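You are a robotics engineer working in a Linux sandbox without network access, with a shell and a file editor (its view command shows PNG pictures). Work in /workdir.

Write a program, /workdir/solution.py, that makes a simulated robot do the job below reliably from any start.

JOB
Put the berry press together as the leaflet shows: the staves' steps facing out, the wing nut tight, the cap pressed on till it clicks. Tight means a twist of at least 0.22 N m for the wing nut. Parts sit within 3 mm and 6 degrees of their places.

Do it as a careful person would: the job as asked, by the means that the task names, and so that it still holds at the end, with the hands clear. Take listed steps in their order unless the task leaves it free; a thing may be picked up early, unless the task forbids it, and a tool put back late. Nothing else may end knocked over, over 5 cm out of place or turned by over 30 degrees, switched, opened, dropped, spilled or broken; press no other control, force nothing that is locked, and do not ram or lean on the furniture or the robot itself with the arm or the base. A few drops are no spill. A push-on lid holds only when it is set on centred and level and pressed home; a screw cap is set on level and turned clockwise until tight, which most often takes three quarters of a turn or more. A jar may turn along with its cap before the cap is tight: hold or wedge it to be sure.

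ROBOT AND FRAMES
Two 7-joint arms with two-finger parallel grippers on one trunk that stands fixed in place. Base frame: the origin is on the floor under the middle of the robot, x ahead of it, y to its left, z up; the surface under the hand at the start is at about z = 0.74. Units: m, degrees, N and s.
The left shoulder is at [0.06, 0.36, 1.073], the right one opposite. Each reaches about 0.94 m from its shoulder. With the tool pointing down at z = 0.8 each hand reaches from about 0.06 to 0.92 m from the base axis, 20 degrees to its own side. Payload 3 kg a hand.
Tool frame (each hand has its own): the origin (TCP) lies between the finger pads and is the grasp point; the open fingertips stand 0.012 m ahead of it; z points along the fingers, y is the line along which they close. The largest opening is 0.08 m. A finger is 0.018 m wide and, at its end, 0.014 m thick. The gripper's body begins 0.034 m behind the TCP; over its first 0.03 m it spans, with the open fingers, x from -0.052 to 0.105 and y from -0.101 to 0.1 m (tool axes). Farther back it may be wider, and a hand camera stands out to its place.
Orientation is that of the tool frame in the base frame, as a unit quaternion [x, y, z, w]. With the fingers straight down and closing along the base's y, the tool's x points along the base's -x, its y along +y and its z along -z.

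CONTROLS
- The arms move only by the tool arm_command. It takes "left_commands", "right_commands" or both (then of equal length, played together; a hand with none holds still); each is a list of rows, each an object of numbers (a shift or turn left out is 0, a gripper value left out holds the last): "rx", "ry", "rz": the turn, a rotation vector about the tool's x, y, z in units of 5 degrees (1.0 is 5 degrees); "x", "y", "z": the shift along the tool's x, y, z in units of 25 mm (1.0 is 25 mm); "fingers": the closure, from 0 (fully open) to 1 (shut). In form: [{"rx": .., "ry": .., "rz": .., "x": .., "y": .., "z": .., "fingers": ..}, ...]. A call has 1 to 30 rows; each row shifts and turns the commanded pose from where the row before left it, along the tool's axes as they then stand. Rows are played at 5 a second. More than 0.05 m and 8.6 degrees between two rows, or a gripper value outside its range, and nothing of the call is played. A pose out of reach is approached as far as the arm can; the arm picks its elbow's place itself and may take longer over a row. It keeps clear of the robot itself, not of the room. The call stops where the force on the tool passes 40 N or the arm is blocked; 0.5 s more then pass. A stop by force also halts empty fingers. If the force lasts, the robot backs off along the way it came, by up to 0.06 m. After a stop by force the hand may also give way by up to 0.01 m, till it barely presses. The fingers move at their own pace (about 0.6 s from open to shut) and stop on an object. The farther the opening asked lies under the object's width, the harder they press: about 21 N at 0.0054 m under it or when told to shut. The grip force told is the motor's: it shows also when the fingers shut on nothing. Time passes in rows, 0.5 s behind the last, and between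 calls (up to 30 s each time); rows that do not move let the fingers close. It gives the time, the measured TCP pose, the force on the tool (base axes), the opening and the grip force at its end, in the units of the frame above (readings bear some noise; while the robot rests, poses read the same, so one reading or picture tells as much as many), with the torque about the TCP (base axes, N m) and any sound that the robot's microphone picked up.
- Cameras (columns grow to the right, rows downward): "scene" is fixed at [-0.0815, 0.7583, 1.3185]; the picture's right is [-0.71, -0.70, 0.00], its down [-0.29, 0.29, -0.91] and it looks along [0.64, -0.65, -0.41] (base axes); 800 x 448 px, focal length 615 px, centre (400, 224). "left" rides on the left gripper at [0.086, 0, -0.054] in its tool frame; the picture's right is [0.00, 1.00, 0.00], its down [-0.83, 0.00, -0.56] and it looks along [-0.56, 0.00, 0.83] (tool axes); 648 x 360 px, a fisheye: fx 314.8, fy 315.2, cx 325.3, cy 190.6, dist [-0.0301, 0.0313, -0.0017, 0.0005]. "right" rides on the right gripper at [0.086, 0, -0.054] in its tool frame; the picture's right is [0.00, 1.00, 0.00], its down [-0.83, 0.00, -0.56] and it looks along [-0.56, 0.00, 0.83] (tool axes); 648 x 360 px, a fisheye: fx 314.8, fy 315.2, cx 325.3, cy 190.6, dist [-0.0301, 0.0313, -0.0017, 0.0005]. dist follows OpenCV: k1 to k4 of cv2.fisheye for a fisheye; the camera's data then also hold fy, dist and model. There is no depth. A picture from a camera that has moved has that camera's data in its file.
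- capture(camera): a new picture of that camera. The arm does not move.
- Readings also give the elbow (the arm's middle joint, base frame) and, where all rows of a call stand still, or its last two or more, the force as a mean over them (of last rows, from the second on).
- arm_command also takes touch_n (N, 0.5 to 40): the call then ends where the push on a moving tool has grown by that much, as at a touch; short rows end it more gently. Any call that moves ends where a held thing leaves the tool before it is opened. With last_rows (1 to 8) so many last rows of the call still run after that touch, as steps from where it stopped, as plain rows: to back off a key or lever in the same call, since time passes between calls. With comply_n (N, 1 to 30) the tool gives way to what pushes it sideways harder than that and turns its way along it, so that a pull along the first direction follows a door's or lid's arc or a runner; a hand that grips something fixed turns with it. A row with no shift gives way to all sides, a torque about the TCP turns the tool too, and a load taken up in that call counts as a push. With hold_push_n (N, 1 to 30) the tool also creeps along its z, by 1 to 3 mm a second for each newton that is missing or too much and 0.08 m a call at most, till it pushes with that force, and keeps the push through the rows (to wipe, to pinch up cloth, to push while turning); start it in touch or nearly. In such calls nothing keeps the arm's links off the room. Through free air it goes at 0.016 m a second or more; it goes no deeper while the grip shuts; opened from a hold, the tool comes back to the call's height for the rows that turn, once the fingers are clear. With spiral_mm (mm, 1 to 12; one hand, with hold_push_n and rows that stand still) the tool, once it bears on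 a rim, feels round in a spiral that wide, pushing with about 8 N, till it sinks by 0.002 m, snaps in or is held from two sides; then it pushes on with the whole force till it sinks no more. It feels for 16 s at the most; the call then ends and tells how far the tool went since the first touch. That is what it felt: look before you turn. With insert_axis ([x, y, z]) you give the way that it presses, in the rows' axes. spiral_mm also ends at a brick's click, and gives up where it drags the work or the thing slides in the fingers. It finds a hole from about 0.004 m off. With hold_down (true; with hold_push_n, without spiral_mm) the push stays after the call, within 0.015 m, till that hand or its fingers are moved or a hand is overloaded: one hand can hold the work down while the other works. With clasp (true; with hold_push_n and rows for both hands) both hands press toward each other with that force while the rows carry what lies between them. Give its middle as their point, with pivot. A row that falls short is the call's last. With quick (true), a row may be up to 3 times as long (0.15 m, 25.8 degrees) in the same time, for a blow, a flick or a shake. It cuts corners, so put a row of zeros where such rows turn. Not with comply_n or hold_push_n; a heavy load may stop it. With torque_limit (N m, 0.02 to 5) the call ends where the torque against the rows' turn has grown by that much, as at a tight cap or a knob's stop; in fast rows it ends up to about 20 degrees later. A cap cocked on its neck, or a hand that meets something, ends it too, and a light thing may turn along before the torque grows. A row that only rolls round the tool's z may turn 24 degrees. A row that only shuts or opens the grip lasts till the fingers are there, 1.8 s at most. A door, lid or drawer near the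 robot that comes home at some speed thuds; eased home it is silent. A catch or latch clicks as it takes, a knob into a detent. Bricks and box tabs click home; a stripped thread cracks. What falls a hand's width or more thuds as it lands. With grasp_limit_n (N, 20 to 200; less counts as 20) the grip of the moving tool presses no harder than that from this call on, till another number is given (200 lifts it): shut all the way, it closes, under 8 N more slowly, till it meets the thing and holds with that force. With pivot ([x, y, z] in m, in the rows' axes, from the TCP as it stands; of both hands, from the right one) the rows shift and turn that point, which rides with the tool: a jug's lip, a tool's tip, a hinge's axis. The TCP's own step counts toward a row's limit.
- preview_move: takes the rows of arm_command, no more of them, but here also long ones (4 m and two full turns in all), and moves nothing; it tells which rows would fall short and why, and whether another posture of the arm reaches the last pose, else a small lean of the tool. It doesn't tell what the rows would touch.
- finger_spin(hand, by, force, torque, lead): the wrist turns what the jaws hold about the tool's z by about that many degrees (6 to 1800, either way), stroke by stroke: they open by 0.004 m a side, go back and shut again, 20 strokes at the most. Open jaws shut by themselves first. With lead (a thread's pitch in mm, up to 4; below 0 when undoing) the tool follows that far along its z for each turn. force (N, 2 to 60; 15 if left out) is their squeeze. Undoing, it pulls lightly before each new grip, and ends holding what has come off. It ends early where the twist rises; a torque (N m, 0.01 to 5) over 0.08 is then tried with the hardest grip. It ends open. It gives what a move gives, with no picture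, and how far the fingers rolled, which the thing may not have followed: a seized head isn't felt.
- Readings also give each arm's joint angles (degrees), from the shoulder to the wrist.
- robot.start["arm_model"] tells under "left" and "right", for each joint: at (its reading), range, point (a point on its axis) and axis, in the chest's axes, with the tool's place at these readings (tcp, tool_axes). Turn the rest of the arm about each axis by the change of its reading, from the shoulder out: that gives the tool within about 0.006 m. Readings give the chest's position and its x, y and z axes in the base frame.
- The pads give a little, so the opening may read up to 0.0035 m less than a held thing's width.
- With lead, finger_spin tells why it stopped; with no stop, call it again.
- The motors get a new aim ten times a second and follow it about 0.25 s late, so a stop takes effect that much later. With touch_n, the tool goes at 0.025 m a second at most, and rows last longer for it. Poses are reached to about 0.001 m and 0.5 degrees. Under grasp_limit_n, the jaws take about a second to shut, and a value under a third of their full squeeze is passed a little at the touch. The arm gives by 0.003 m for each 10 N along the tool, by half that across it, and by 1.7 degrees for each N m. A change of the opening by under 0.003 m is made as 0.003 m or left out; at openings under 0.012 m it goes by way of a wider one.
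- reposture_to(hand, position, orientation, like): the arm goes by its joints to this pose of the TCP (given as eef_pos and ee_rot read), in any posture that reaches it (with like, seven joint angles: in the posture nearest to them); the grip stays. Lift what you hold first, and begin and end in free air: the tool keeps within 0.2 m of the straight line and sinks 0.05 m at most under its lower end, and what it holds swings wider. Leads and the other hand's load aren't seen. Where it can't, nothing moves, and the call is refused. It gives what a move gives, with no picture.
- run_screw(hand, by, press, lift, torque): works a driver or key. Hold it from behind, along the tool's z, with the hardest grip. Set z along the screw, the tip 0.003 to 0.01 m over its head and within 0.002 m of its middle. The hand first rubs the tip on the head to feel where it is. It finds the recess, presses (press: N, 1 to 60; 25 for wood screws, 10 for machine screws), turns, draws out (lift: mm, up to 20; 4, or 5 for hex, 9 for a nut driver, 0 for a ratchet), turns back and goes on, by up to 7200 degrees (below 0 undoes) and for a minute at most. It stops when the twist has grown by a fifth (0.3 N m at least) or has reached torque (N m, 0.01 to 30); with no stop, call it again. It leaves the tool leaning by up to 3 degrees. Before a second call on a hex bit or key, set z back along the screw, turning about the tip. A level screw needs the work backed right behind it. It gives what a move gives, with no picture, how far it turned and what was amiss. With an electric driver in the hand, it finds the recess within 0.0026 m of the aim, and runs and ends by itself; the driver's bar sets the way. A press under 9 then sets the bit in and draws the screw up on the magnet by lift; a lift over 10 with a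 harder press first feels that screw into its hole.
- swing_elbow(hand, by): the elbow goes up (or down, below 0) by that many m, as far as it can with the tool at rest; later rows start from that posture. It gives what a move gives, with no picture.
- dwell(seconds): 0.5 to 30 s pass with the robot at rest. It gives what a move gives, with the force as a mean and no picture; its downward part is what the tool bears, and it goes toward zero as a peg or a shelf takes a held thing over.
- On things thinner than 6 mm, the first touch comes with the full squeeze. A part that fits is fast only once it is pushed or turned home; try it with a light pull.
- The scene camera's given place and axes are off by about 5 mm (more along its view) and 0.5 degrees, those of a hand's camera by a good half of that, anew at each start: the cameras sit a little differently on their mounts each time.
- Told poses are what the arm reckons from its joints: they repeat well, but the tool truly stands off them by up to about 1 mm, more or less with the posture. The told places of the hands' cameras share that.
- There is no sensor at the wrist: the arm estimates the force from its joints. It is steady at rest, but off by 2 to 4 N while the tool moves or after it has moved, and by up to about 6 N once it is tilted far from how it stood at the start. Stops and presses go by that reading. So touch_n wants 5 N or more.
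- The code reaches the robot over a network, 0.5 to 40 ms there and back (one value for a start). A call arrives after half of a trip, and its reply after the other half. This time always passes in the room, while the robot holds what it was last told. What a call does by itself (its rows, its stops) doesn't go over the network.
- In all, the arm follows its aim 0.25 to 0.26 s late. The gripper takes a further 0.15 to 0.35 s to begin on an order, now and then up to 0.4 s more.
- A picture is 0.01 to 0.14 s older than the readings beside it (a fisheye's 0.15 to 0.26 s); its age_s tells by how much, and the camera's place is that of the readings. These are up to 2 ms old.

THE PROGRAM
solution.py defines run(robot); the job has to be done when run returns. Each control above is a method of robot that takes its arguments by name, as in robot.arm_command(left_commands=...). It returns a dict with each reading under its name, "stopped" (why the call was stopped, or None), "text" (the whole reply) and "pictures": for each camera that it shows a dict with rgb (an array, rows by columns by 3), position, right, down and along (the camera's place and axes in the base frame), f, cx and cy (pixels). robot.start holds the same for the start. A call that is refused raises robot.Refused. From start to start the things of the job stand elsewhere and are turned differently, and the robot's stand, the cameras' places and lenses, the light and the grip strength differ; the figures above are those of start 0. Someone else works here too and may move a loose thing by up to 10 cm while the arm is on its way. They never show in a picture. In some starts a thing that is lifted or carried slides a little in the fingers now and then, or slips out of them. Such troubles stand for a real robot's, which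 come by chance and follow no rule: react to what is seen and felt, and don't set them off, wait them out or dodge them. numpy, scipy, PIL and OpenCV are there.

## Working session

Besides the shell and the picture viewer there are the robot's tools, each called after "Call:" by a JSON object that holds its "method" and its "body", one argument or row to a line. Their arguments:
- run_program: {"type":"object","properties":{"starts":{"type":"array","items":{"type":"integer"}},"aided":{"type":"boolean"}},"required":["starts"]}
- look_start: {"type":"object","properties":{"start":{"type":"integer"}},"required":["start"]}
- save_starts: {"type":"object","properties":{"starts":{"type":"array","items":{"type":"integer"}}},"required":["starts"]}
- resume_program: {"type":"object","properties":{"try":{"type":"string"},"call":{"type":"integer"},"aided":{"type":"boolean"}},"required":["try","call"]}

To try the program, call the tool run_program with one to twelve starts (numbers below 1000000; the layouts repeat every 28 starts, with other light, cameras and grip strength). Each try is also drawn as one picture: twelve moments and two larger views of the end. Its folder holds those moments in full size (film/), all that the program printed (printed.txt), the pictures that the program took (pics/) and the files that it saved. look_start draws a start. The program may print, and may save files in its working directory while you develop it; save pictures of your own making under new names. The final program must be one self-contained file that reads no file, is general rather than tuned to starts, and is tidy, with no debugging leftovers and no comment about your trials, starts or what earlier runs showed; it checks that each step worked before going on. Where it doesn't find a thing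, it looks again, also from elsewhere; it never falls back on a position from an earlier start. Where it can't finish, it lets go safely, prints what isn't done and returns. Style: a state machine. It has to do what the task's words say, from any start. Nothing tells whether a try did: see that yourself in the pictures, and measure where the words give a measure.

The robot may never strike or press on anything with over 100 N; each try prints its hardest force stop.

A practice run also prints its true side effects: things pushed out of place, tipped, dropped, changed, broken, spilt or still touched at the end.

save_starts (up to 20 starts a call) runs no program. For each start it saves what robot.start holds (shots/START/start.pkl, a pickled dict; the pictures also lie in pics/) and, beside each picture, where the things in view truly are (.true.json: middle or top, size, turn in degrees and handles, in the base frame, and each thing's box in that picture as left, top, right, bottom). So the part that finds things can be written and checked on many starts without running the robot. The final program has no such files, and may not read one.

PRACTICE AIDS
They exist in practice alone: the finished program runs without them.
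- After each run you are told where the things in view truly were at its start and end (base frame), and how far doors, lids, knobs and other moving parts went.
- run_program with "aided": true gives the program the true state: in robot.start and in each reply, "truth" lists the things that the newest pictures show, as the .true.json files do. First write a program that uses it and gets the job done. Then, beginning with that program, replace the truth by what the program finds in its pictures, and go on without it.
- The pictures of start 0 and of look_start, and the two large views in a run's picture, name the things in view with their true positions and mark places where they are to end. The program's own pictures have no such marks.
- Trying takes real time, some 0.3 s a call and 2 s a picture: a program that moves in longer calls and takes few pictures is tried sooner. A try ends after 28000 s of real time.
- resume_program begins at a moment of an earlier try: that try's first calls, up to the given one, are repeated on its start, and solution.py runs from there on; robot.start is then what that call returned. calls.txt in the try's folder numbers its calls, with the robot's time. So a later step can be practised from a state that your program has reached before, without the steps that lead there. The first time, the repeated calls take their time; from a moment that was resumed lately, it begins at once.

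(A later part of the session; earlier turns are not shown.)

```bash
cd /workdir; ls; ls src; wc -l src/*; cat build.sh
```

```text
__pycache__
build.sh
cal30.pkl
camlib.py
cases.py
col.pkl
col1.py
dev.py
devwrap.py
ex.py
ex2.py
ex3.py
ex4.py
g1.py
g2.py
geo.py
lib.py
m1.py
m2.py
m3.py
m4.py
m5.pkl
m5b.pkl
m5c.pkl
mont.py
nut_exp.py
o1.txt
o2.txt
pics
rec.py
replay.py
runs
shots
solution.py
src
src_024
start0
t1.py
t10.py
t11.py
t12.py
t13.py
t14.py
t15.py
t16.py
t17.py
t18.py
t19.py
t2.py
t3.py
t4.py
t5.py
t6.py
t7.py
t8.py
t9.py
tl.py
v1.py
v2.py
v3.py
v4.py
v5.py
v6.py
v7.py
w1.py
w10.py
w2.py
w3.py
w4.py
w5.py
w6.py
w7.py
w8.py
w9.py
world30.pkl
world32.pkl
world34.pkl
world36.pkl
world38.pkl
world40.pkl
world42.pkl
world44.pkl
world49.pkl
world50.pkl
world52.pkl
world55.pkl
a_head.py
b_shape.py
c_chain.py
d_kinds.py
e_view.py
f_find.py
g_room.py
h_plan.py
i_arm.py
j_job.py
   92 src/a_head.py
  105 src/b_shape.py
  119 src/c_chain.py
  104 src/d_kinds.py
  263 src/e_view.py
  190 src/f_find.py
  103 src/g_room.py
  277 src/h_plan.py
  143 src/i_arm.py
  507 src/j_job.py
 1903 total
#!/bin/bash
# usage: build.sh [dev]
cd /workdir
if [ "$1" = dev ]; then (echo 'import os; os.environ["OPENBLAS_NUM_THREADS"]="1"'; for f in src/*.py; do cat $f; echo; done; cat devwrap.py) > solution.py
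else for f in src/*.py; do cat $f; [ $f != src/j_job.py ] && echo; done > solution.py; fi
python -c "import ast;ast.parse(open('/workdir/solution.py').read())"
```

```bash
cd /workdir; cat src/a_* src/b_* src/c_* src/d_*
```

```text
"""Puts the berry press together as its leaflet shows.

The hand cameras are calibrated on the press's base, and every part is found by fitting its shape to the pictures.
A state machine takes the parts in the leaflet's order: find, pick, carry, fit, check.
"""
import itertools
import re

import cv2
import numpy as np
from scipy import ndimage
from scipy.spatial import cKDTree
from scipy.spatial.transform import Rotation

MM = 0.001
TABLE_Z = 0.74
UP = np.array([0.0, 0.0, 1.0])


# ---------------------------------------------------------------- poses (4 x 4 matrices)

def turn(axis, degrees):
    return Rotation.from_euler(axis, degrees, degrees=True).as_matrix()


def pose(position=(0, 0, 0), axes=None):
    matrix = np.eye(4)
    matrix[:3, 3] = position
    if axes is not None:
        matrix[:3, :3] = axes
    return matrix


def flat_pose(x, y, z, yaw=0.0):
    return pose((x, y, z), turn("z", yaw))


def twist(six):
    """The pose for a shift (m) and a rotation vector (rad)."""
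    return pose(six[:3], Rotation.from_rotvec(six[3:]).as_matrix())


def inverse(matrix):
    axes = matrix[:3, :3].T
    return pose(-axes @ matrix[:3, 3], axes)


def apply(matrix, points):
    return np.asarray(points, float) @ matrix[:3, :3].T + matrix[:3, 3]


def apply_each(matrices, points):
    return points @ matrices[:, :3, :3].transpose(0, 2, 1) + matrices[:, None, :3, 3]


def shifted(matrix, shift):
    return pose(matrix[:3, 3] + shift, matrix[:3, :3])


def raised(matrices, rise):
    matrices = matrices.copy()
    matrices[..., 2, 3] += rise
    return matrices


def heading(degrees):
    return turn("z", degrees)[:, 0]


def yaw_of(matrix):
    return float(np.degrees(np.arctan2(matrix[1, 0], matrix[0, 0])))


def tilt_of(matrix):
    return float(np.degrees(np.arccos(np.clip(matrix[2, 2], -1, 1))))


def angle_between(a, b):
    return float(np.degrees(np.arccos(np.clip((np.trace(a[:3, :3].T @ b[:3, :3]) - 1) / 2, -1, 1))))


def wrap(degrees, period=360.0):
    return (degrees + period / 2) % period - period / 2


def norm(vectors):
    return np.linalg.norm(vectors, axis=-1)


def unit(vectors):
    return vectors / (norm(vectors)[..., None] + 1e-12)


# ---------------------------------------------------------------- shapes (built in mm, kept in m)

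def lathe(profile, sides=24):
    """The faces of a solid of revolution. The profile (apothem, z) runs counter-clockwise; a flat side faces +x."""
    angles = (np.arange(sides) + 0.5) * 2 * np.pi / sides
    stretch = 1 / np.cos(np.pi / sides) if sides <= 8 else 2 / (1 + np.cos(np.pi / sides))
    rim = np.stack([np.cos(angles), np.sin(angles), 0 * angles], 1) * stretch
    rings = [rim * r + UP * z for r, z in profile]
    faces = []
    for (r0, _), (r1, _), low, high in zip(profile, profile[1:] + profile[:1], rings, rings[1:] + rings[:1]):
        if r0 and r1:
            faces += [np.array([low[k - 1], low[k], high[k], high[k - 1]]) for k in range(sides)]
        elif r0 or r1:
            faces.append(low if r0 else high[::-1])
    return faces


def prism(outline, y0, y1):
    """The faces of an outline (x, z; counter-clockwise, star-shaped from its first corner) drawn out along y."""
    front, back = (np.array([(x, y, z) for x, z in outline], float) for y in (y0, y1))
    sides = [np.array([front[k], front[k - 1], back[k - 1], back[k]]) for k in range(len(outline))]
    return sides + [front, back[::-1]]


def box(x0, x1, y0, y1, z0, z1):
    return prism([(x0, z0), (x1, z0), (x1, z1), (x0, z1)], y0, y1)


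def turned(faces, *yaws):
    return [face @ turn("z", yaw).T for yaw in yaws for face in faces]


def box_gaps(points, boxes):
    """The distance from each point to the nearest of the boxes (low corner, high corner)."""
    outside = np.maximum(np.maximum(boxes[:, 0] - points[:, None], points[:, None] - boxes[:, 1]), 0)
    return np.sqrt(np.einsum("ijk,ijk->ij", outside, outside).min(1))


class Shape:
    """A solid as flat faces, with its edges and the two face normals at each."""

    def __init__(self, faces):
        faces = [face * MM for face in faces]
        self.triangles = np.array([(f[0], f[k], f[k + 1]) for f in faces for k in range(1, len(f) - 1)])
        self.corners = np.unique(np.round(np.concatenate(faces), 6), axis=0)
        open_edges, ends, normals = {}, [], []
        for face in faces:
            normal = np.cross(face, np.roll(face, -1, 0)).sum(0)
            normal = normal / norm(normal)
            keys = [tuple(np.round(corner, 7)) for corner in face]
            for k in range(len(face)):
                other = open_edges.pop((keys[k], keys[k - 1]), None)
                if other is None:
                    open_edges[keys[k - 1], keys[k]] = normal
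                elif normal @ other < 0.9999:
                    ends.append((face[k - 1], face[k]))
                    normals.append((normal, other))
        self.ends, self.normals = np.array(ends), np.array(normals)
        self.sharp = (self.normals[:, 0] * self.normals[:, 1]).sum(1) < 0.85
        self.bounds = np.array([[self.corners.min(0), self.corners.max(0)]])
        self.middle = self.bounds[0].mean(0)
        self.radius = norm(self.corners - self.middle).max()
        a, b, c = self.triangles.transpose(1, 0, 2)
        self.area = norm(np.cross(b - a, c - a)).sum() / 2

    def skin(self, count):
        """Points spread evenly over the surface, and the normal at each."""
        a, b, c = self.triangles.transpose(1, 0, 2)
        normals = np.cross(b - a, c - a)
        areas = np.cumsum(norm(normals))
        k = np.searchsorted(areas, (np.arange(count) + 0.5) / count * areas[-1])
        shares = np.random.default_rng(0).dirichlet((1, 1, 1), count)
        return (shares[:, :, None] * self.triangles[k]).sum(1), normals[k] / norm(normals[k])[:, None]

    def cloud(self, spacing):
        """Points that cover the surface and, more densely, the sharp edges."""
        points = self.skin(int(6 * self.area / spacing ** 2))[0]
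        points = points[np.unique(np.round(points / spacing), axis=0, return_index=True)[1]]
        edges = [np.linspace(a, b, int(2 * norm(b - a) / spacing) + 2) for a, b in self.ends[self.sharp]]
        return np.unique(np.round(np.concatenate([points, *edges]), 5), axis=0)

    def hit(self, origin, rays):
        """How far along each ray (in its own lengths) this solid is met; inf where it isn't."""
        reach = np.full(len(rays), np.inf)
        to_middle = self.middle - origin
        near = np.flatnonzero(norm(np.cross(unit(rays), to_middle)) < self.radius)
        if len(near):
            a, b, c = (self.triangles - origin).transpose(1, 0, 2)
            volume = (a * np.cross(b, c)).sum(1)
            a, b, c, volume = (v[volume < 0] for v in (a, b, c, volume))
            u, v, w = (rays[near] @ np.cross(p, q).T for p, q in ((a, b), (b, c), (c, a)))
            inside = (u <= 0) & (v <= 0) & (w <= 0)
            reach[near] = np.where(inside, volume / np.minimum(u + v + w, -1e-30), np.inf).min(1, initial=np.inf)
        return reach


def first_hit(things, origin, rays):
    """How far along each ray the nearest of the things is met."""
    reach = np.full(len(rays), np.inf)
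    for thing in things:
        local = inverse(thing.where)
        reach = np.minimum(reach, thing.kind.shape.hit(apply(local, origin), rays @ local[:3, :3].T))
    return reach



# ---------------------------------------------------------------- arm kinematics

DOWN = np.diag([-1.0, 1.0, -1.0])
HOME_JOINTS = np.array([0.0, 10.0, 0.0, 105.0, 0.0, 65.0, 0.0])


def tool_axes(yaw, lean=0.0):
    """Fingers down, the camera on the side away from the yaw's direction. A lean above 0 raises the camera."""
    return turn("z", yaw) @ turn("y", lean) @ DOWN


def spin_between(start, ends):
    """The turn about the vertical (degrees) in the way from one pose to others."""
    change = ends[..., :3, :3] @ start[:3, :3].T
    return np.degrees(np.arctan2(change[..., 1, 0] - change[..., 0, 1], change[..., 0, 0] + change[..., 1, 1]))


def path_between(start, end, winding=0, count=None, step=0.045, degrees=8.0):
    """Poses on the straight way to the end; winding adds whole turns about the vertical."""
    spin = spin_between(start, end) + 360 * winding
    rest = Rotation.from_matrix(turn("z", -spin) @ end[:3, :3] @ start[:3, :3].T).as_rotvec()
    if count is None:
        angle = np.hypot(spin, np.degrees(norm(rest)))
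        count = int(np.ceil(max(1, norm(end[:3, 3] - start[:3, 3]) / step, angle / degrees)))
    share = np.arange(1, count + 1)[:, None] / count
    poses = np.tile(np.eye(4), (count, 1, 1))
    poses[:, :3, 3] = start[:3, 3] + share * (end[:3, 3] - start[:3, 3])
    poses[:, :3, :3] = turn("z", share * spin) @ Rotation.from_rotvec(share * rest).as_matrix() @ start[:3, :3]
    return poses


def rolling(start, end, first_yaw, last_yaw, pace):
    """Poses of the upright tool from one point and yaw to another, at so many degrees each."""
    count = int(abs(last_yaw - first_yaw) / pace) + 2
    return [pose(point, tool_axes(yaw)) for point, yaw in zip(np.linspace(start, end, count), np.linspace(first_yaw, last_yaw, count))]


class Chain:
    """One arm's joints. All methods take whole batches of postures (degrees)."""

    def __init__(self, model, chest):
        self.at, self.limits = np.array(model["at"]), np.array(model["range"])
        self.points = apply(chest, model["point"])
        self.axes = unit(np.array(model["axis"])) @ chest[:3, :3].T
        self.tool = chest @ pose(model["tcp"], Rotation.from_matrix(np.transpose(model["tool_axes"])).as_matrix())
        self.skews = np.cross(np.eye(3), self.axes[:, None])
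        self.shoulder = self.points[0]
        tools, _, axes = self.forward(HOME_JOINTS[None])
        self.home_tool, self.roll_sign = tools[0], np.sign(axes[0, 6, 2])

    def forward(self, joints):
        """The tool's poses, and each joint's point and axis."""
        angles = np.radians(joints - self.at)[:, :, None, None]
        turns = np.eye(3) + np.sin(angles) * self.skews + (1 - np.cos(angles)) * (self.skews @ self.skews)
        carried = np.tile(np.eye(4), (len(joints), 1, 1))
        points, axes = np.empty((2, len(joints), 7, 3))
        for k in range(7):
            rotation = carried[:, :3, :3]
            points[:, k], axes[:, k] = rotation @ self.points[k] + carried[:, :3, 3], rotation @ self.axes[k]
            carried[:, :3, :3] = rotation @ turns[:, k]
            carried[:, :3, 3] = points[:, k] - carried[:, :3, :3] @ self.points[k]
        return carried @ self.tool, points, axes

    def step(self, joints, targets, pull=None):
        """The least change of the joints toward the targets, which is how the arm itself follows its aim."""
        tools, points, axes = self.forward(joints)
        jacobian = np.concatenate([np.cross(axes, tools[:, None, :3, 3] - points), 0.3 * axes], 2)
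        turning = Rotation.from_matrix(targets[:, :3, :3] @ tools[:, :3, :3].transpose(0, 2, 1)).as_rotvec()
        error = np.concatenate([targets[:, :3, 3] - tools[:, :3, 3], 0.3 * turning], 1)
        solver = jacobian @ np.linalg.inv(jacobian.transpose(0, 2, 1) @ jacobian + 1e-5 * np.eye(6))
        change = np.degrees((solver @ error[:, :, None])[:, :, 0])
        if pull is not None:
            change += pull - (solver @ jacobian.transpose(0, 2, 1) @ pull[:, :, None])[:, :, 0]
        change *= np.minimum(1, 20 / (abs(change).max(1, keepdims=True) + 1e-9))
        return joints + change, norm(error)

    def follow(self, joints, paths):
        """The postures along each path, and by how much each misses its pose."""
        postures, misses = [], []
        for targets in paths.transpose(1, 0, 2, 3):
            for _ in range(3):
                joints, miss = self.step(joints, targets)
            postures.append(joints)
            misses.append(miss)
        return np.stack(postures, 1), np.stack(misses, 1)

    def reach(self, targets):
        """For each target, the posture with the elbow up, and by how much it misses."""
        joints = np.tile(HOME_JOINTS, (len(targets), 1))
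        joints[:, 6] += self.roll_sign * spin_between(self.home_tool, targets)
        for _ in range(14):
            joints, miss = self.step(joints, targets, -0.4 * joints * (np.arange(7) == 2))
        middle = self.limits[6].mean()
        joints[:, 6] = middle + wrap(joints[:, 6] - middle)
        return joints, miss

    def winding(self, joints, start, end):
        """The whole turns to add on the way between two poses so that the wrist rolls within its range."""
        roll = self.reach(end[None])[0][0, 6] - joints[6]
        return round((self.roll_sign * roll - spin_between(start, end)) / 360)

    def slack(self, joints):
        """How many degrees each posture keeps from the joints' limits and from a stretched elbow."""
        low, high = self.limits[:, 0] + (5, 5, 5, 28, 5, 10, 18), self.limits[:, 1] - (5, 5, 5, 3, 5, 10, 18)
        return np.minimum(joints - low, high - joints).min(-1)

    def strain(self, targets, rise=0.0):
        """How awkward each pose is to reach, and to rise from; inf where it can't be done."""
        if rise:
            return np.maximum(self.strain(targets), self.strain(raised(targets, rise)))
        joints, miss = self.reach(targets)
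        slack, tilt = self.slack(joints), np.degrees(np.arccos(np.clip(-targets[:, 2, 2], -1, 1)))
        cost = (np.maximum(0, 22 - slack) / 12) ** 2 + tilt / 30 + (tilt / 40) ** 2 + (joints[:, 2] / 40) ** 2
        cost += ((joints[:, 6] - self.limits[6].mean()) / 200) ** 2 + 0.5 * (abs(joints[:, 5]) < 15)
        own_side = targets[:, 1, 3] * np.sign(self.shoulder[1]) > -0.2
        return np.where((miss < MM) & (slack > 2) & own_side, cost, np.inf)


# ---------------------------------------------------------------- what there is

GREY, BLACK, RED, WOOD, WALNUT, BRASS, GREEN = range(7)

# Each colour is a line from lit to shaded, and a width, in (log R/G, log G/B, log G) against the bench's colour.
PALETTE = np.array([
    [(0.00, 0.00, 0.60), (0.01, 0.01, -0.45), (0.040, 0.035, 0.15)],
    [(-0.06, -0.11, -0.55), (-0.02, -0.07, -1.90), (0.035, 0.035, 0.15)],
    [(0.45, 0.00, -0.50), (1.20, 0.10, -2.20), (0.110, 0.055, 0.40)],
    [(0.11, 0.18, 0.35), (0.27, 0.35, -0.70), (0.035, 0.050, 0.30)],
    [(0.17, 0.01, -0.40), (0.31, 0.21, -1.20), (0.040, 0.045, 0.30)],
    [(0.06, 0.45, 0.40), (0.20, 0.65, -0.40), (0.060, 0.075, 0.40)],
    [(-0.24, 0.08, 0.00), (-0.60, 0.35, -1.30), (0.080, 0.060, 0.40)]], np.float32)


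class Kind:
    """A sort of thing. It looks the same fold times round its z, and also upside down if it is reversible.

    Each of its rests is a way to lie on the bench: a turn about its z, then a tilt about y.
    """

    def __init__(self, name, colour, faces, fold=1, reversible=False, rests=((0, 0),)):
        self.name, self.colour, self.fold, self.reversible = name, colour, fold, reversible
        self.shape = Shape(faces)
        self.rests = [turn("y", tilt) @ turn("z", spin) for spin, tilt in rests]
        self.skin, self.skin_normals = self.shape.skin(160)
        self.core, shell = (np.random.default_rng(0).permutation(self.skin + depth * MM * self.skin_normals)
                            for depth in (-1.5, 8))
        self.shell = shell[cKDTree(self.shape.skin(2000)[0]).query(shell)[0] > 6 * MM]
        self.anchor = self.core[norm(self.core - self.core.mean(0)).argmin()]
        spacing = max(6 * MM, self.shape.radius / 35)
        self.cloud, self.berth = self.shape.cloud(spacing), spacing - 6 * MM

    def resting(self, axes, x=0.0, y=0.0):
        """The pose on the bench with these axes and the middle over (x, y)."""
        middle = axes @ self.shape.middle
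        return pose((x - middle[0], y - middle[1], TABLE_Z - (self.shape.corners @ axes[2]).min()), axes)

    def half_turn(self, axis):
        return pose(self.shape.middle, turn(axis, 180)) @ pose(-self.shape.middle)


class Thing:
    def __init__(self, kind, where):
        self.kind, self.where = kind, where
        self.shown = self.agreement = self.evidence = 0.0

    @property
    def middle(self):
        return apply(self.where, self.kind.shape.middle)

    @property
    def upright(self):
        return tilt_of(self.where) < 15 or (self.kind.reversible and tilt_of(self.where) > 165)

    @property
    def on_bench(self):
        """Whether it lies on the bench in one of its kind's ways."""
        return (abs(self.corners[:, 2].min() - TABLE_Z) < 0.1 * MM
                and any(norm(self.where[2, :3] - rest[2]) < 0.01 for rest in self.kind.rests))

    @property
    def corners(self):
        return apply(self.where, self.kind.shape.corners)


def tube(inner, outer, height, sides=32):
    return lathe([(inner, 0), (outer, 0), (outer, height), (inner, height)], sides)


BASE = Kind("base", GREEN,
            lathe([(0, 31), (89.5, 31), (96.3, 49.3), (92, 49.3), (88.4, 35), (0, 35)], 48)
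            + lathe([(0, 35.1), (46, 35.1), (46, 39.6), (43, 43), (0, 43)], 8)
            + lathe([(0, 43.1), (6.8, 43.1), (6.8, 178), (4.6, 182.4), (0, 182.4)], 16)
            + turned(prism([(-14, 32), (14, 32), (14, 35), (-14, 35)], 93, 123) + box(11.5, 14, 95, 123, 35.1, 46)
                     + box(-14, -11.5, 95, 123, 35.1, 46), 90)
            + turned(box(70, 110, -11.5, 11.5, 0, 6), 0, 120, 240))
RACK = Kind("rack", WOOD, box(-47.5, 47.5, -105, 105, 0, 24), fold=2)
LEAFLET = Kind("leaflet", GREY, prism([(0, 4.7), (2, 1), (230, 1), (230, 260), (149, 266.4)], -210, 210))
WALLS = Kind("walls", RED, box(392, 500, -730, 730, 0, 260) + box(-500, 500, 728, 830, 0, 260)
             + box(-500, 500, -830, -725, 0, 800))
PAD = Kind("finger pad", BLACK, box(-9.1, 9.1, 0, 9.2, -6.6, 8.1))
FINGER = Kind("finger", GREY, box(-11, 11, -2.5, 16, -9, 10) + box(-12, 12, 5, 30, -36, -6))

RING = Kind("socket ring", RED,
            lathe([(46.5, 0), (64.5, 0), (64.5, 24), (62.6, 24), (61.5, 4), (49.5, 4), (48.6, 24), (46.5, 24)], 8),
            fold=8, rests=((0, 0), (0, 180), (0, 90)))
STAVE = Kind("stave", WOOD,
             prism([(-5.5, 0), (5.5, 0), (5.5, 74), (2, 74), (2, 90), (-0.5, 95), (-5.5, 95)], -17.1, 17.1),
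             rests=((0, 0), (0, 90), (180, 90), (90, 90), (270, 90)))
HOOP = Kind("top hoop", RED, tube(59.4, 62.5, 18, 8) + turned(box(62.6, 88.5, -6.75, 6.75, 0.7, 17.3), 0, 180),
            fold=2, reversible=True)
PLATE = Kind("pressing plate", WOOD, lathe([(7.6, 0), (45, 0), (45, 12), (16, 12), (16, 52), (7.6, 52)], 32),
             fold=24, rests=((0, 0), (0, 126), (0, 180)))
SPACER = Kind("spacer", WALNUT, tube(7.5, 24, 24), fold=24, reversible=True, rests=((0, 0), (0, 90)))
WASHER = Kind("washer", BRASS, tube(8.5, 19, 8), fold=24, reversible=True)
NUT = Kind("wing nut", GREEN, tube(7.4, 15.8, 20) + turned(box(14, 34, -4, 4, 7, 19), 0, 180),
           fold=2, rests=((0, 0), (0, 180), (90, 90)))
CAP = Kind("cap", BLACK, lathe([(0, 0), (11, 0), (11, 14), (7, 18), (0, 18)]),
           fold=24, rests=((0, 0), (0, 180), (0, 90)))

LEAFLET_ORDER = [RING] + [STAVE] * 8 + [HOOP, PLATE, SPACER, SPACER, WASHER, NUT, CAP]
```

```bash
cd /workdir; cat src/e_* src/f_*
```

```text
# ---------------------------------------------------------------- pictures

def each_finger(kind, tool, opening):
    return [Thing(kind, tool @ flat_pose(0, 0, 0, yaw) @ pose((0, opening / 2, 0))) for yaw in (0, 180)]


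def sample(image, pixels):
    pixels = pixels.astype(np.float32).reshape(len(pixels), -1, 2)
    return cv2.remap(image, pixels[..., 0], pixels[..., 1], cv2.INTER_LINEAR, borderMode=cv2.BORDER_REPLICATE)


class Camera:
    """What is learnt about a hand's camera: how it truly sits on its mount, and how it sees the bench's colour."""

    def __init__(self):
        self.mount = np.eye(4)
        self.bench = None


class View:
    """One picture of a hand's fisheye camera."""

    COARSE = 4

    def __init__(self, picture, camera, tool, opening):
        axes = np.array([picture["right"], picture["down"], picture["along"]]).T
        self.told = pose(picture["position"], Rotation.from_matrix(axes).as_matrix())
        self.focal, self.centre = np.array([picture["f"], picture["fy"]]), np.array([picture["cx"], picture["cy"]])
        self.lens = [*picture["dist"][::-1], 1.0]
        self.camera, self.tool, self.opening = camera, tool, opening
        self.fingers = each_finger(FINGER, tool, opening)
        rgb = np.asarray(picture["rgb"], np.float32)
        self.size = np.array(rgb.shape[1::-1])
        logs = np.log(cv2.GaussianBlur(rgb, (0, 0), 0.8) + 10)
        tones = np.stack([logs[..., 0] - logs[..., 1], logs[..., 1] - logs[..., 2], logs[..., 1]], -1)
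        bench = self.bench_tone(tones)
        self.image = cv2.GaussianBlur(rgb, (0, 0), 0.5) * float(140 / np.exp(bench[2]))
        self.colours = self.classify(tones - bench, rgb[..., 0] > 248)

    @property
    def where(self):
        return self.told @ self.camera.mount

    def project(self, points, where=None):
        local = apply(inverse(self.where if where is None else where), points)
        aside = np.hypot(local[..., 0], local[..., 1]) + 1e-12
        angle = np.minimum(np.arctan2(aside, local[..., 2]), 1.5)
        return local[..., :2] * (angle * np.polyval(self.lens, angle ** 2) / aside)[..., None] * self.focal + self.centre

    def coarse_rays(self):
        """The ray through the middle of each block of pixels."""
        grid = np.meshgrid(*(np.arange(self.COARSE // 2, n, self.COARSE) for n in self.size))
        flat = (np.stack(grid, -1).reshape(-1, 2) - self.centre) / self.focal
        angle = bent = norm(flat)
        for _ in range(5):
            angle = bent / np.polyval(self.lens, angle ** 2)
        return np.column_stack([unit(flat) * np.sin(angle)[:, None], np.cos(angle)]) @ self.where[:3, :3].T

    def inside(self, pixels, margin=5):
        in_frame = ((pixels > margin) & (pixels < self.size - margin - 1)).all(-1)
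        return in_frame & (norm((pixels - self.centre) / self.focal) < 1.05)

    def bench_tone(self, tones):
        """The bench's colour in this picture; the camera's first picture tells what to look for."""
        half, rays = self.COARSE // 2, self.coarse_rays()
        tones = tones[half::self.COARSE, half::self.COARSE].reshape(-1, 3)[rays[:, 2] < -0.7]
        if self.camera.bench is None:
            self.camera.bench = np.median(tones, 0)
        alike = (abs(tones - self.camera.bench) < (0.07, 0.07, 0.8)).all(1)
        return np.median(tones[alike], 0) if alike.sum() > 200 else self.camera.bench

    @staticmethod
    def classify(tones, glare):
        """For each colour of the palette, how likely each pixel has it (0 to 255)."""
        likely = []
        for lit, shaded, width in PALETTE:
            offset, line = (tones - lit) / width, (shaded - lit) / width
            offset -= np.clip(offset @ line / (line @ line), 0, 1)[..., None] * line
            likely.append((1 + np.einsum("ijk,ijk->ij", offset, offset) / 4) ** -4)
        likely[WOOD][glare] += 0.1
        return (255 * np.array(likely) / sum(likely)).astype(np.uint8)

    def sees(self, points, things):
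        """Which points lie in the picture with none of the things before them."""
        seen = self.inside(self.project(points))
        eye = self.where[:3, 3]
        rays = points[seen] - eye
        seen[seen] = first_hit(things, eye, rays) > 1 - 0.7 * MM / norm(rays)
        return seen


# ---------------------------------------------------------------- fitting shapes to pictures

class Outline:
    """Points on the edges of a thing that a view should show, and where the picture has an edge near each."""

    def __init__(self, view, thing, others):
        shape, self.view, self.colour = thing.kind.shape, view, thing.kind.colour
        eye = apply(inverse(thing.where), view.where[:3, 3])
        facing = ((eye - shape.ends[:, :1]) * shape.normals).sum(2) > 0
        contour = facing[:, 0] != facing[:, 1]
        edges = np.flatnonzero(contour | (facing.all(1) & shape.sharp))
        ends = view.project(apply(thing.where, shape.ends[edges]))
        length = np.cumsum(np.r_[0, np.minimum(norm(ends[:, 1] - ends[:, 0]), 600)])
        self.spacing = np.clip(length[-1] / 200, 2.5, 10)
        marks = np.interp(np.arange(self.spacing / 2, length[-1], self.spacing), length, np.arange(len(length)))
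        edges, share = edges[marks.astype(int)], marks[:, None] % 1
        points = shape.ends[edges, 0] * (1 - share) + shape.ends[edges, 1] * share
        seen = view.sees(apply(thing.where, points), [thing, *others])
        edges, self.points = edges[seen], points[seen]
        self.contour = contour[edges]
        self.along = unit(shape.ends[edges, 1] - shape.ends[edges, 0])
        self.outward = unit(shape.normals[edges].sum(1))
        self.per_mm = view.focal[0] * MM / norm(self.points - eye)
        self.zoom = max(1.0, np.median(self.per_mm) / 1.6) if seen.any() else 1.0

    def measure(self, where, reach):
        """Finds the best edge within reach (pixels; more of them in a close view) across each point."""
        reach = np.round(2 * reach * self.zoom) / 2
        pixels, ahead, outside = (self.view.project(apply(where, self.points + 0.2 * MM * d))
                                  for d in (0, self.along, self.outward))
        along = unit(ahead - pixels)
        across = along[:, ::-1] * (1, -1)
        across *= np.where(((outside - pixels) * across).sum(1) < 0, -1, 1)[:, None]
        steps = np.arange(-reach - 1, reach + 1.1, 0.5)
        line = pixels[:, None] + steps[:, None] * across[:, None]
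        profile = sum(sample(self.view.image, line + k * along[:, None]) for k in (-1, 0, 1)) / 3
        slope = norm(profile[:, 2:] - profile[:, :-2])
        peak = (slope[:, 1:-1] >= slope[:, :-2]) & (slope[:, 1:-1] > slope[:, 2:])
        inner, outer = (sample(self.view.colours[self.colour], line[:, 2:-2] + k * across[:, None]) / 255
                        for k in (-2, 2))
        fitting = (0.15 + inner) * np.where(self.contour[:, None], 1.3 - outer, 0.3 + outer)
        merit = peak * np.minimum(slope[:, 1:-1], 12 + 0.2 * slope[:, 1:-1]) * fitting
        best = (merit * np.exp(-(steps[2:-2] / reach) ** 2)).argmax(1)
        rows = np.arange(len(best))
        before, top, after = (slope[rows, best + k] for k in range(3))
        self.offsets = steps[best + 2] + np.clip(0.25 * (before - after) / np.minimum(before - 2 * top + after, -1e-6), -1, 1)
        self.found, self.across = pixels + self.offsets[:, None] * across, across
        self.weights = np.clip((top - 2.5) / 7, 0, 1) * peak[rows, best]

    def errors(self, where, camera=None, swell=0.0):
        """How far each point lies from its edge. Swell (mm) allows for rounded edges and blur, which alter sizes."""
        pixels = self.view.project(apply(where, self.points), camera)
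        misses = ((pixels - self.found) * self.across).sum(1) + swell * self.per_mm * self.contour
        return misses * self.weights / self.zoom

    def matches(self):
        """How well each point lies on its edge (0 to 1), at the swell that suits best."""
        misses = self.offsets - np.linspace(-0.5, 0.5, 5)[:, None] * self.per_mm * self.contour
        return max(self.weights * np.exp(-(misses / 1.2 / self.zoom) ** 2), key=np.sum)


def outlines(thing, views, others):
    found = [Outline(view, thing, [*others, *view.fingers]) for view in views]
    return [outline for outline in found if len(outline.points) > 3]


def improve(errors, guess, scale):
    """Robust Gauss-Newton steps on parameters given in units of their expected spread."""
    now = errors(guess)
    slopes = np.column_stack([(errors(guess + 0.01 * k) - now) / 0.01 for k in np.eye(len(guess))])
    change = np.zeros(len(guess))
    for _ in range(4):
        weighted = slopes.T / (1 + ((now + slopes @ change) / scale) ** 2) / (2 * scale) ** 2
        change = -np.linalg.solve(weighted @ slopes + np.eye(len(guess)), weighted @ now + guess)
    return guess + change


def spread(shift, degrees):
    return np.r_[np.array(shift) * MM, np.radians(degrees)]


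ON_BENCH = spread((8, 8, 0), (0, 0, 20))
ANYHOW = spread((6, 6, 6), (12, 12, 12))
REACHES = (6, 4, 2.5, 1.5)


def fit(thing, views, others, freedom, frame=None, reaches=REACHES):
    """The thing, moved till its edges match the views. Freedom is the likely error in the frame (else about its middle)."""
    frame = pose(thing.middle) if frame is None else frame
    free, local = np.flatnonzero(freedom), inverse(frame) @ thing.where

    def moved(values):
        six = np.zeros(6)
        six[free] = values[1:] * freedom[free]
        return frame @ twist(six) @ local

    def errors(values):
        where = moved(values)
        return np.concatenate([outline.errors(where, swell=0.4 * values[0]) for outline in lines])

    values = np.zeros(1 + len(free))
    for count, reach in enumerate(reaches):
        if count % 2 == 0:
            lines = outlines(Thing(thing.kind, moved(values)), views, others)
        if not lines:
            break
        for outline in lines:
            outline.measure(moved(values), reach)
        values = improve(errors, values, reach / 4)
    return Thing(thing.kind, moved(values))


def rate(thing, views, others):
    """Notes on the thing how much of it shows, what share of that the views bear out, and the weight of that evidence."""
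    points, normals = apply(thing.where, thing.kind.skin), thing.kind.skin_normals @ thing.where[:3, :3].T
    tints, matches = [], []
    thing.shown = thing.agreement = thing.evidence = 0.0
    for outline in outlines(thing, views, others):
        view = outline.view
        front = points[(unit(view.where[:3, 3] - points) * normals).sum(1) > 0.3]
        seen = front[view.sees(front, [thing, *others, *view.fingers])]
        if len(seen):
            outline.measure(thing.where, 2.5)
            matches.append(outline.matches())
            tints.append(sample(view.colours[thing.kind.colour], view.project(seen)).ravel() / 255)
            thing.shown = max(thing.shown, len(seen) / len(front))
            thing.evidence += outline.spacing * (matches[-1] - 0.3).sum()
    if matches:
        tint = min(1.0, np.concatenate(tints).mean() / 0.7)
        thing.agreement, thing.evidence = np.concatenate(matches).mean() * tint, thing.evidence * tint
    return thing


def best_fit(guesses, views, others, freedom, frame=None, reaches=REACHES):
    """The fit, among those from these guesses, with the most evidence; in doubt, the upright one."""
    fits = [rate(fit(guess, views, others, freedom, frame, reaches), views, others) for guess in guesses]
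    return max(fits, key=lambda thing: thing.evidence * (1.05 if thing.upright else 1))


def unless_beaten(expected, rival):
    """The expected fit, unless the rival has clearly more evidence."""
    return rival if rival.evidence > 1.25 * max(expected.evidence, 0) + 15 else expected


def calibrate(camera, base, views):
    """Sets the camera's mount from its views of the base and of its own finger pads; returns the base as it sees it."""
    freedom = np.r_[spread((3, 3, 3), (0.4, 0.4, 0.4)), spread((5, 5, 1), (0, 0, 3))]
    first_mount, pads = camera.mount, each_finger(PAD, views[0].tool, views[0].opening)

    def poses(values):
        return first_mount @ twist((values * freedom)[:6]), base.where @ twist((values * freedom)[6:])

    def errors(values):
        mount, where = poses(values)
        return np.concatenate([line.errors(where, line.view.told @ mount) for line in lines]
                              + [line.errors(pad.where, line.view.told @ mount) for line, pad in zip(pad_lines, pads)])

    values = np.zeros(12)
    for reach in (10, 7, 5, 3, 2, 2, 1.5):
        camera.mount, where = poses(values)
        lines = outlines(Thing(BASE, where), views, [])
        pad_lines = [Outline(views[0], pad, []) for pad in pads]
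        for line in lines:
            line.measure(where, reach)
        for line, pad in zip(pad_lines, pads):
            line.measure(pad.where, 2.5 * reach)
            line.weights *= line.points[:, 1] > 3 * MM  # the gripping face is grooved
        values = improve(errors, values, reach / 4)
    camera.mount, where = poses(values)
    return Thing(BASE, where)


# ---------------------------------------------------------------- finding things

BELIEVED, SURE = 0.42, 0.62


def colour_labels(view, rays, known):
    """The likeliest colour at each pixel. The rack is paler than the staves, and counts as bench where it is known."""
    labels = view.colours.argmax(0).astype(np.uint8)
    blocks = first_hit([thing for thing in known if thing.kind is RACK], view.where[:3, 3], rays) < np.inf
    if blocks.any():
        rack = cv2.resize(blocks.reshape(view.size[::-1] // view.COARSE).astype(np.uint8), tuple(view.size)) > 0
        warmth = cv2.GaussianBlur(np.log(view.image[..., 0] + 10) - np.log(view.image[..., 2] + 10), (0, 0), 1)
        labels[rack & (labels == WOOD) & (warmth < np.percentile(warmth[rack], 30) + 0.1)] = GREY
    return labels


class Hull:
    """A grid of cells over a region, with how well the views agree that each is filled with each colour."""

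    STEP = 4 * MM

    def __init__(self, views, known, low, high):
        xs, ys, zs = (np.arange(a + self.STEP / 2, b, self.STEP) for a, b in zip(low, high))
        self.low = np.array(low) - self.STEP
        self.fill = np.zeros((len(PALETTE), len(xs) + 2, len(ys) + 2, len(zs) + 2), np.uint8)
        sights = []
        for view in views:
            eye, rays = view.where[:3, 3], view.coarse_rays()
            depth = first_hit([*known, *view.fingers], eye, rays)
            landing = eye[0] + rays[:, 0] * (TABLE_Z - eye[2]) / np.minimum(rays[:, 2], -0.01)
            depth[landing < low[0]] = 0  # what lies past the bench's near edge may have any colour
            depth = ndimage.minimum_filter(depth.reshape(view.size[::-1] // view.COARSE), 2)
            sights.append((view, colour_labels(view, rays, known), depth))
        level = np.stack(np.meshgrid(xs, ys, [0.0], indexing="ij"), -1).reshape(-1, 3)
        for k, z in enumerate(zs, 1):
            votes = np.zeros((len(PALETTE), len(level)), np.float32)
            for view, labels, depth in sights:
                cells = np.flatnonzero(votes[GREY] < 2)
                points = level[cells] + z * UP
                pixels = view.project(points)
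                seen = view.inside(pixels, 1)
                column, row = np.round(pixels[seen]).astype(int).T
                clear = norm(points[seen] - view.where[:3, 3]) < depth[row // view.COARSE, column // view.COARSE]
                votes[labels[row, column][clear], cells[seen][clear]] += 1
            total = votes.sum(0)
            fill = (votes - 0.3 * (total - votes) - 1.5 * votes[GREY]) / (total + 0.7) * (votes[GREY] < 2)
            self.fill[:, 1:-1, 1:-1, k] = 255 * np.clip(fill, 0, 1).reshape(-1, len(xs), len(ys))

    def read(self, colour, points):
        cells = np.moveaxis(np.floor((points - self.low) / self.STEP).astype(int), -1, 0)
        return self.fill[colour].ravel()[np.ravel_multi_index(cells, self.fill.shape[1:], "clip")] / 255

    def cells(self, colour):
        return self.low + (np.argwhere(self.fill[colour] > 60) + 0.5) * self.STEP

    def erase(self, thing):
        """Takes the cells that a thing explains out of the hull."""
        cells = self.cells(thing.kind.colour)
        explained = box_gaps(apply(inverse(thing.where), cells), thing.kind.shape.bounds) < 5.5 * MM
        self.fill[thing.kind.colour][tuple(((cells[explained] - self.low) / self.STEP).astype(int).T)] = 0

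    def scores(self, kind, poses, count=None):
        """How well the kind at each pose fills the hull and leaves the space round it empty."""
        inner, outer = (self.read(kind.colour, apply_each(poses, points[:count])) for points in (kind.core, kind.shell))
        return inner.mean(1) - 0.7 * outer.mean(1)

    def ranked(self, kind, poses):
        """The poses that score, the best first."""
        scores = np.concatenate([self.scores(kind, batch) for batch in np.array_split(poses, len(poses) // 2000 + 1)])
        return poses[np.argsort(-scores)[:np.count_nonzero(scores > 0.12)]]

    def placings(self, kind, axes, origins, most):
        """The few origins at which the kind, turned so, looks likeliest at a glance."""
        poses = np.tile(pose(axes=axes), (len(origins), 1, 1))
        poses[:, :3, 3] = origins
        return poses[np.argsort(-self.scores(kind, poses, 16))[:most]]

    def resting_guesses(self, kind):
        """Poses of the kind in each of its ways to rest on the bench."""
        cells, poses = self.cells(kind.colour), []
        step = min(15.0, np.degrees(5 * MM / kind.shape.radius))
        for rest in kind.rests:
            for yaw in np.arange(0, 360 / (kind.fold if abs(rest[2, 2]) > 0.99 else 1), step):
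                axes = turn("z", yaw) @ rest
                origins, height = cells - axes @ kind.anchor, kind.resting(axes)[2, 3]
                origins = np.unique(origins[abs(origins[:, 2] - height) <= self.STEP] * (1, 1, 0), axis=0)
                poses.append(self.placings(kind, axes, origins + height * UP, 150))
        return self.ranked(kind, np.concatenate(poses))

    def tumbled_guesses(self, kind, near=None):
        """Poses of the kind turned in any way, anywhere or near a point, each shaken till it fills the hull best."""
        cells, random = self.cells(kind.colour), np.random.default_rng(0)
        if near is not None:
            cells = cells[norm(cells - near) < kind.shape.radius]
        cells = cells[random.permutation(len(cells))[:500]]
        poses = self.ranked(kind, np.concatenate([self.placings(kind, axes, cells - axes @ kind.anchor, 4)
                                                  for axes in Rotation.random(1000, 0).as_matrix()]))[:150]
        for size in (1, 1, 0.6, 0.6, 0.4, 0.4) if len(poses) else ():
            shakes = [twist(size * spread((3, 3, 3), (7, 7, 7)) * random.normal(size=6)) for _ in range(24)]
            shaken = poses[:, None] @ pose(kind.shape.middle) @ [np.eye(4), *shakes] @ pose(-kind.shape.middle)
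            poses = np.array([batch[self.scores(kind, batch).argmax()] for batch in shaken])
        return self.ranked(kind, poses)


def look_alikes(thing):
    """The thing, and its half turns that are easily mistaken for it."""
    axes = {STAVE: "xyz", RING: "x", NUT: "x", CAP: "x"}.get(thing.kind, "")
    twins = [Thing(thing.kind, thing.where @ thing.kind.half_turn(axis)) for axis in axes]
    return [thing] + [twin for twin in twins if twin.on_bench or not thing.on_bench]


def distinct(kind, guesses, most):
    """The first few guesses that differ clearly, and the first for each way to rest."""
    chosen = []
    for guess in (Thing(kind, where) for where in guesses[:400]):
        new_rest = guess.on_bench and all(norm(thing.where[2, :3] - guess.where[2, :3]) > 0.1 for thing in chosen)
        if new_rest or (len(chosen) < most
                        and all(cKDTree(thing.corners).query(guess.corners)[0].max() > 6 * MM for thing in chosen)):
            chosen.append(guess)
    return chosen


def nearest_views(point, views, count=9):
    showing = [view for view in views if view.inside(view.project(point))]
    return sorted(showing, key=lambda view: norm(view.where[:3, 3] - point))[:count]


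def overlap(thing, other):
    """Whether two things of a kind take up the same room."""
    core = apply(inverse(other.where) @ thing.where, thing.kind.core)
    return other.kind is thing.kind and (box_gaps(core, thing.kind.shape.bounds) == 0).mean() > 0.2


def best_tumbled(guesses, views, others):
    """The best fit of a thing that may lean on something. If it nearly rests on the bench, it probably does."""
    thing = best_fit(guesses, views[:5], others, ANYHOW, reaches=(9, 6, *REACHES))
    thing = best_fit(look_alikes(thing), views, others, ANYHOW)
    kind, axes = thing.kind, thing.where[:3, :3]
    for rest in kind.rests:
        levelled = Rotation.from_rotvec(np.cross(axes @ rest[2], UP)).as_matrix() @ axes
        settled = Thing(kind, kind.resting(levelled, *thing.middle[:2]))
        if settled.on_bench and norm(settled.corners - thing.corners).max() < 3 * MM:
            return best_fit([settled], views, others, ON_BENCH)
    return thing


def find(kind, count, hull, views, known, resting=True, believed=BELIEVED):
    """Up to count things of a kind, besides the known ones. What rests on the bench is sought apart from what doesn't."""
    guesses, found = hull.resting_guesses(kind) if resting else hull.tumbled_guesses(kind), []
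    for _ in range(count + 10):
        if len(found) == count or not len(guesses):
            break
        middles = apply_each(guesses, kind.shape.middle[None])[:, 0]
        close = norm(middles - middles[0]) < max(0.45 * kind.shape.radius, 12 * MM)
        near, others = nearest_views(middles[0], views), [*known, *found]
        if resting:
            thing = best_fit(distinct(kind, guesses[close], 5), near[:5], others, ON_BENCH)
            thing = best_fit(look_alikes(thing), near, others, ON_BENCH)
            if kind in LEAFLET_ORDER and BELIEVED / 2 < thing.agreement < SURE:
                rivals = [thing, *distinct(kind, hull.tumbled_guesses(kind, thing.middle), 10)]
                thing = unless_beaten(thing, best_tumbled(rivals, near, others))
        else:
            thing = best_tumbled(distinct(kind, guesses[close], 10), near, others)
        guesses = guesses[~close]
        if thing.agreement > believed and not any(overlap(thing, other) for other in others):
            found.append(thing)
            hull.erase(thing)
            guesses = guesses[hull.read(kind.colour, apply_each(guesses, kind.core[:20])).mean(1) > 0.15]
    return found


def find_leaflet(base, views):
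    """The leaflet's board behind the base, found by its bright edge: first its foot, then its sides."""
    def contrast(poses, inner, outer):
        total = 0
        for view in views:
            pixels = [view.project(apply_each(poses, points * MM)) for points in (inner, outer)]
            step = (sample(view.image, pixels[0]) - sample(view.image, pixels[1])).mean(2)
            total = total + (np.clip(step, -10, 25) * view.inside(pixels[0])).sum(1)
        return poses[np.argmax(total)]

    foot = np.linspace((1, -130, 6.5), (1, 130, 6.5), 30)
    where = contrast(np.array([base.where @ flat_pose(x, 0.03, 0, yaw) for x in np.arange(0.12, 0.3, 0.002)
                               for yaw in np.arange(-12, 12.1, 1)]), foot, foot - (6, 0, 0))
    sides = np.concatenate([np.linspace((5, y, 13.5), (140, y, 250), 20) for y in (-208, 208)])
    where = contrast(np.array([where @ pose((0, y, 0)) for y in np.arange(-0.2, 0.2, 0.002)]),
                     sides, sides * (1, 1.03, 1))
    return fit(Thing(LEAFLET, where), views, [base], spread((4, 4, 0), (0, 0, 1)), reaches=(4, 3, 2))
```

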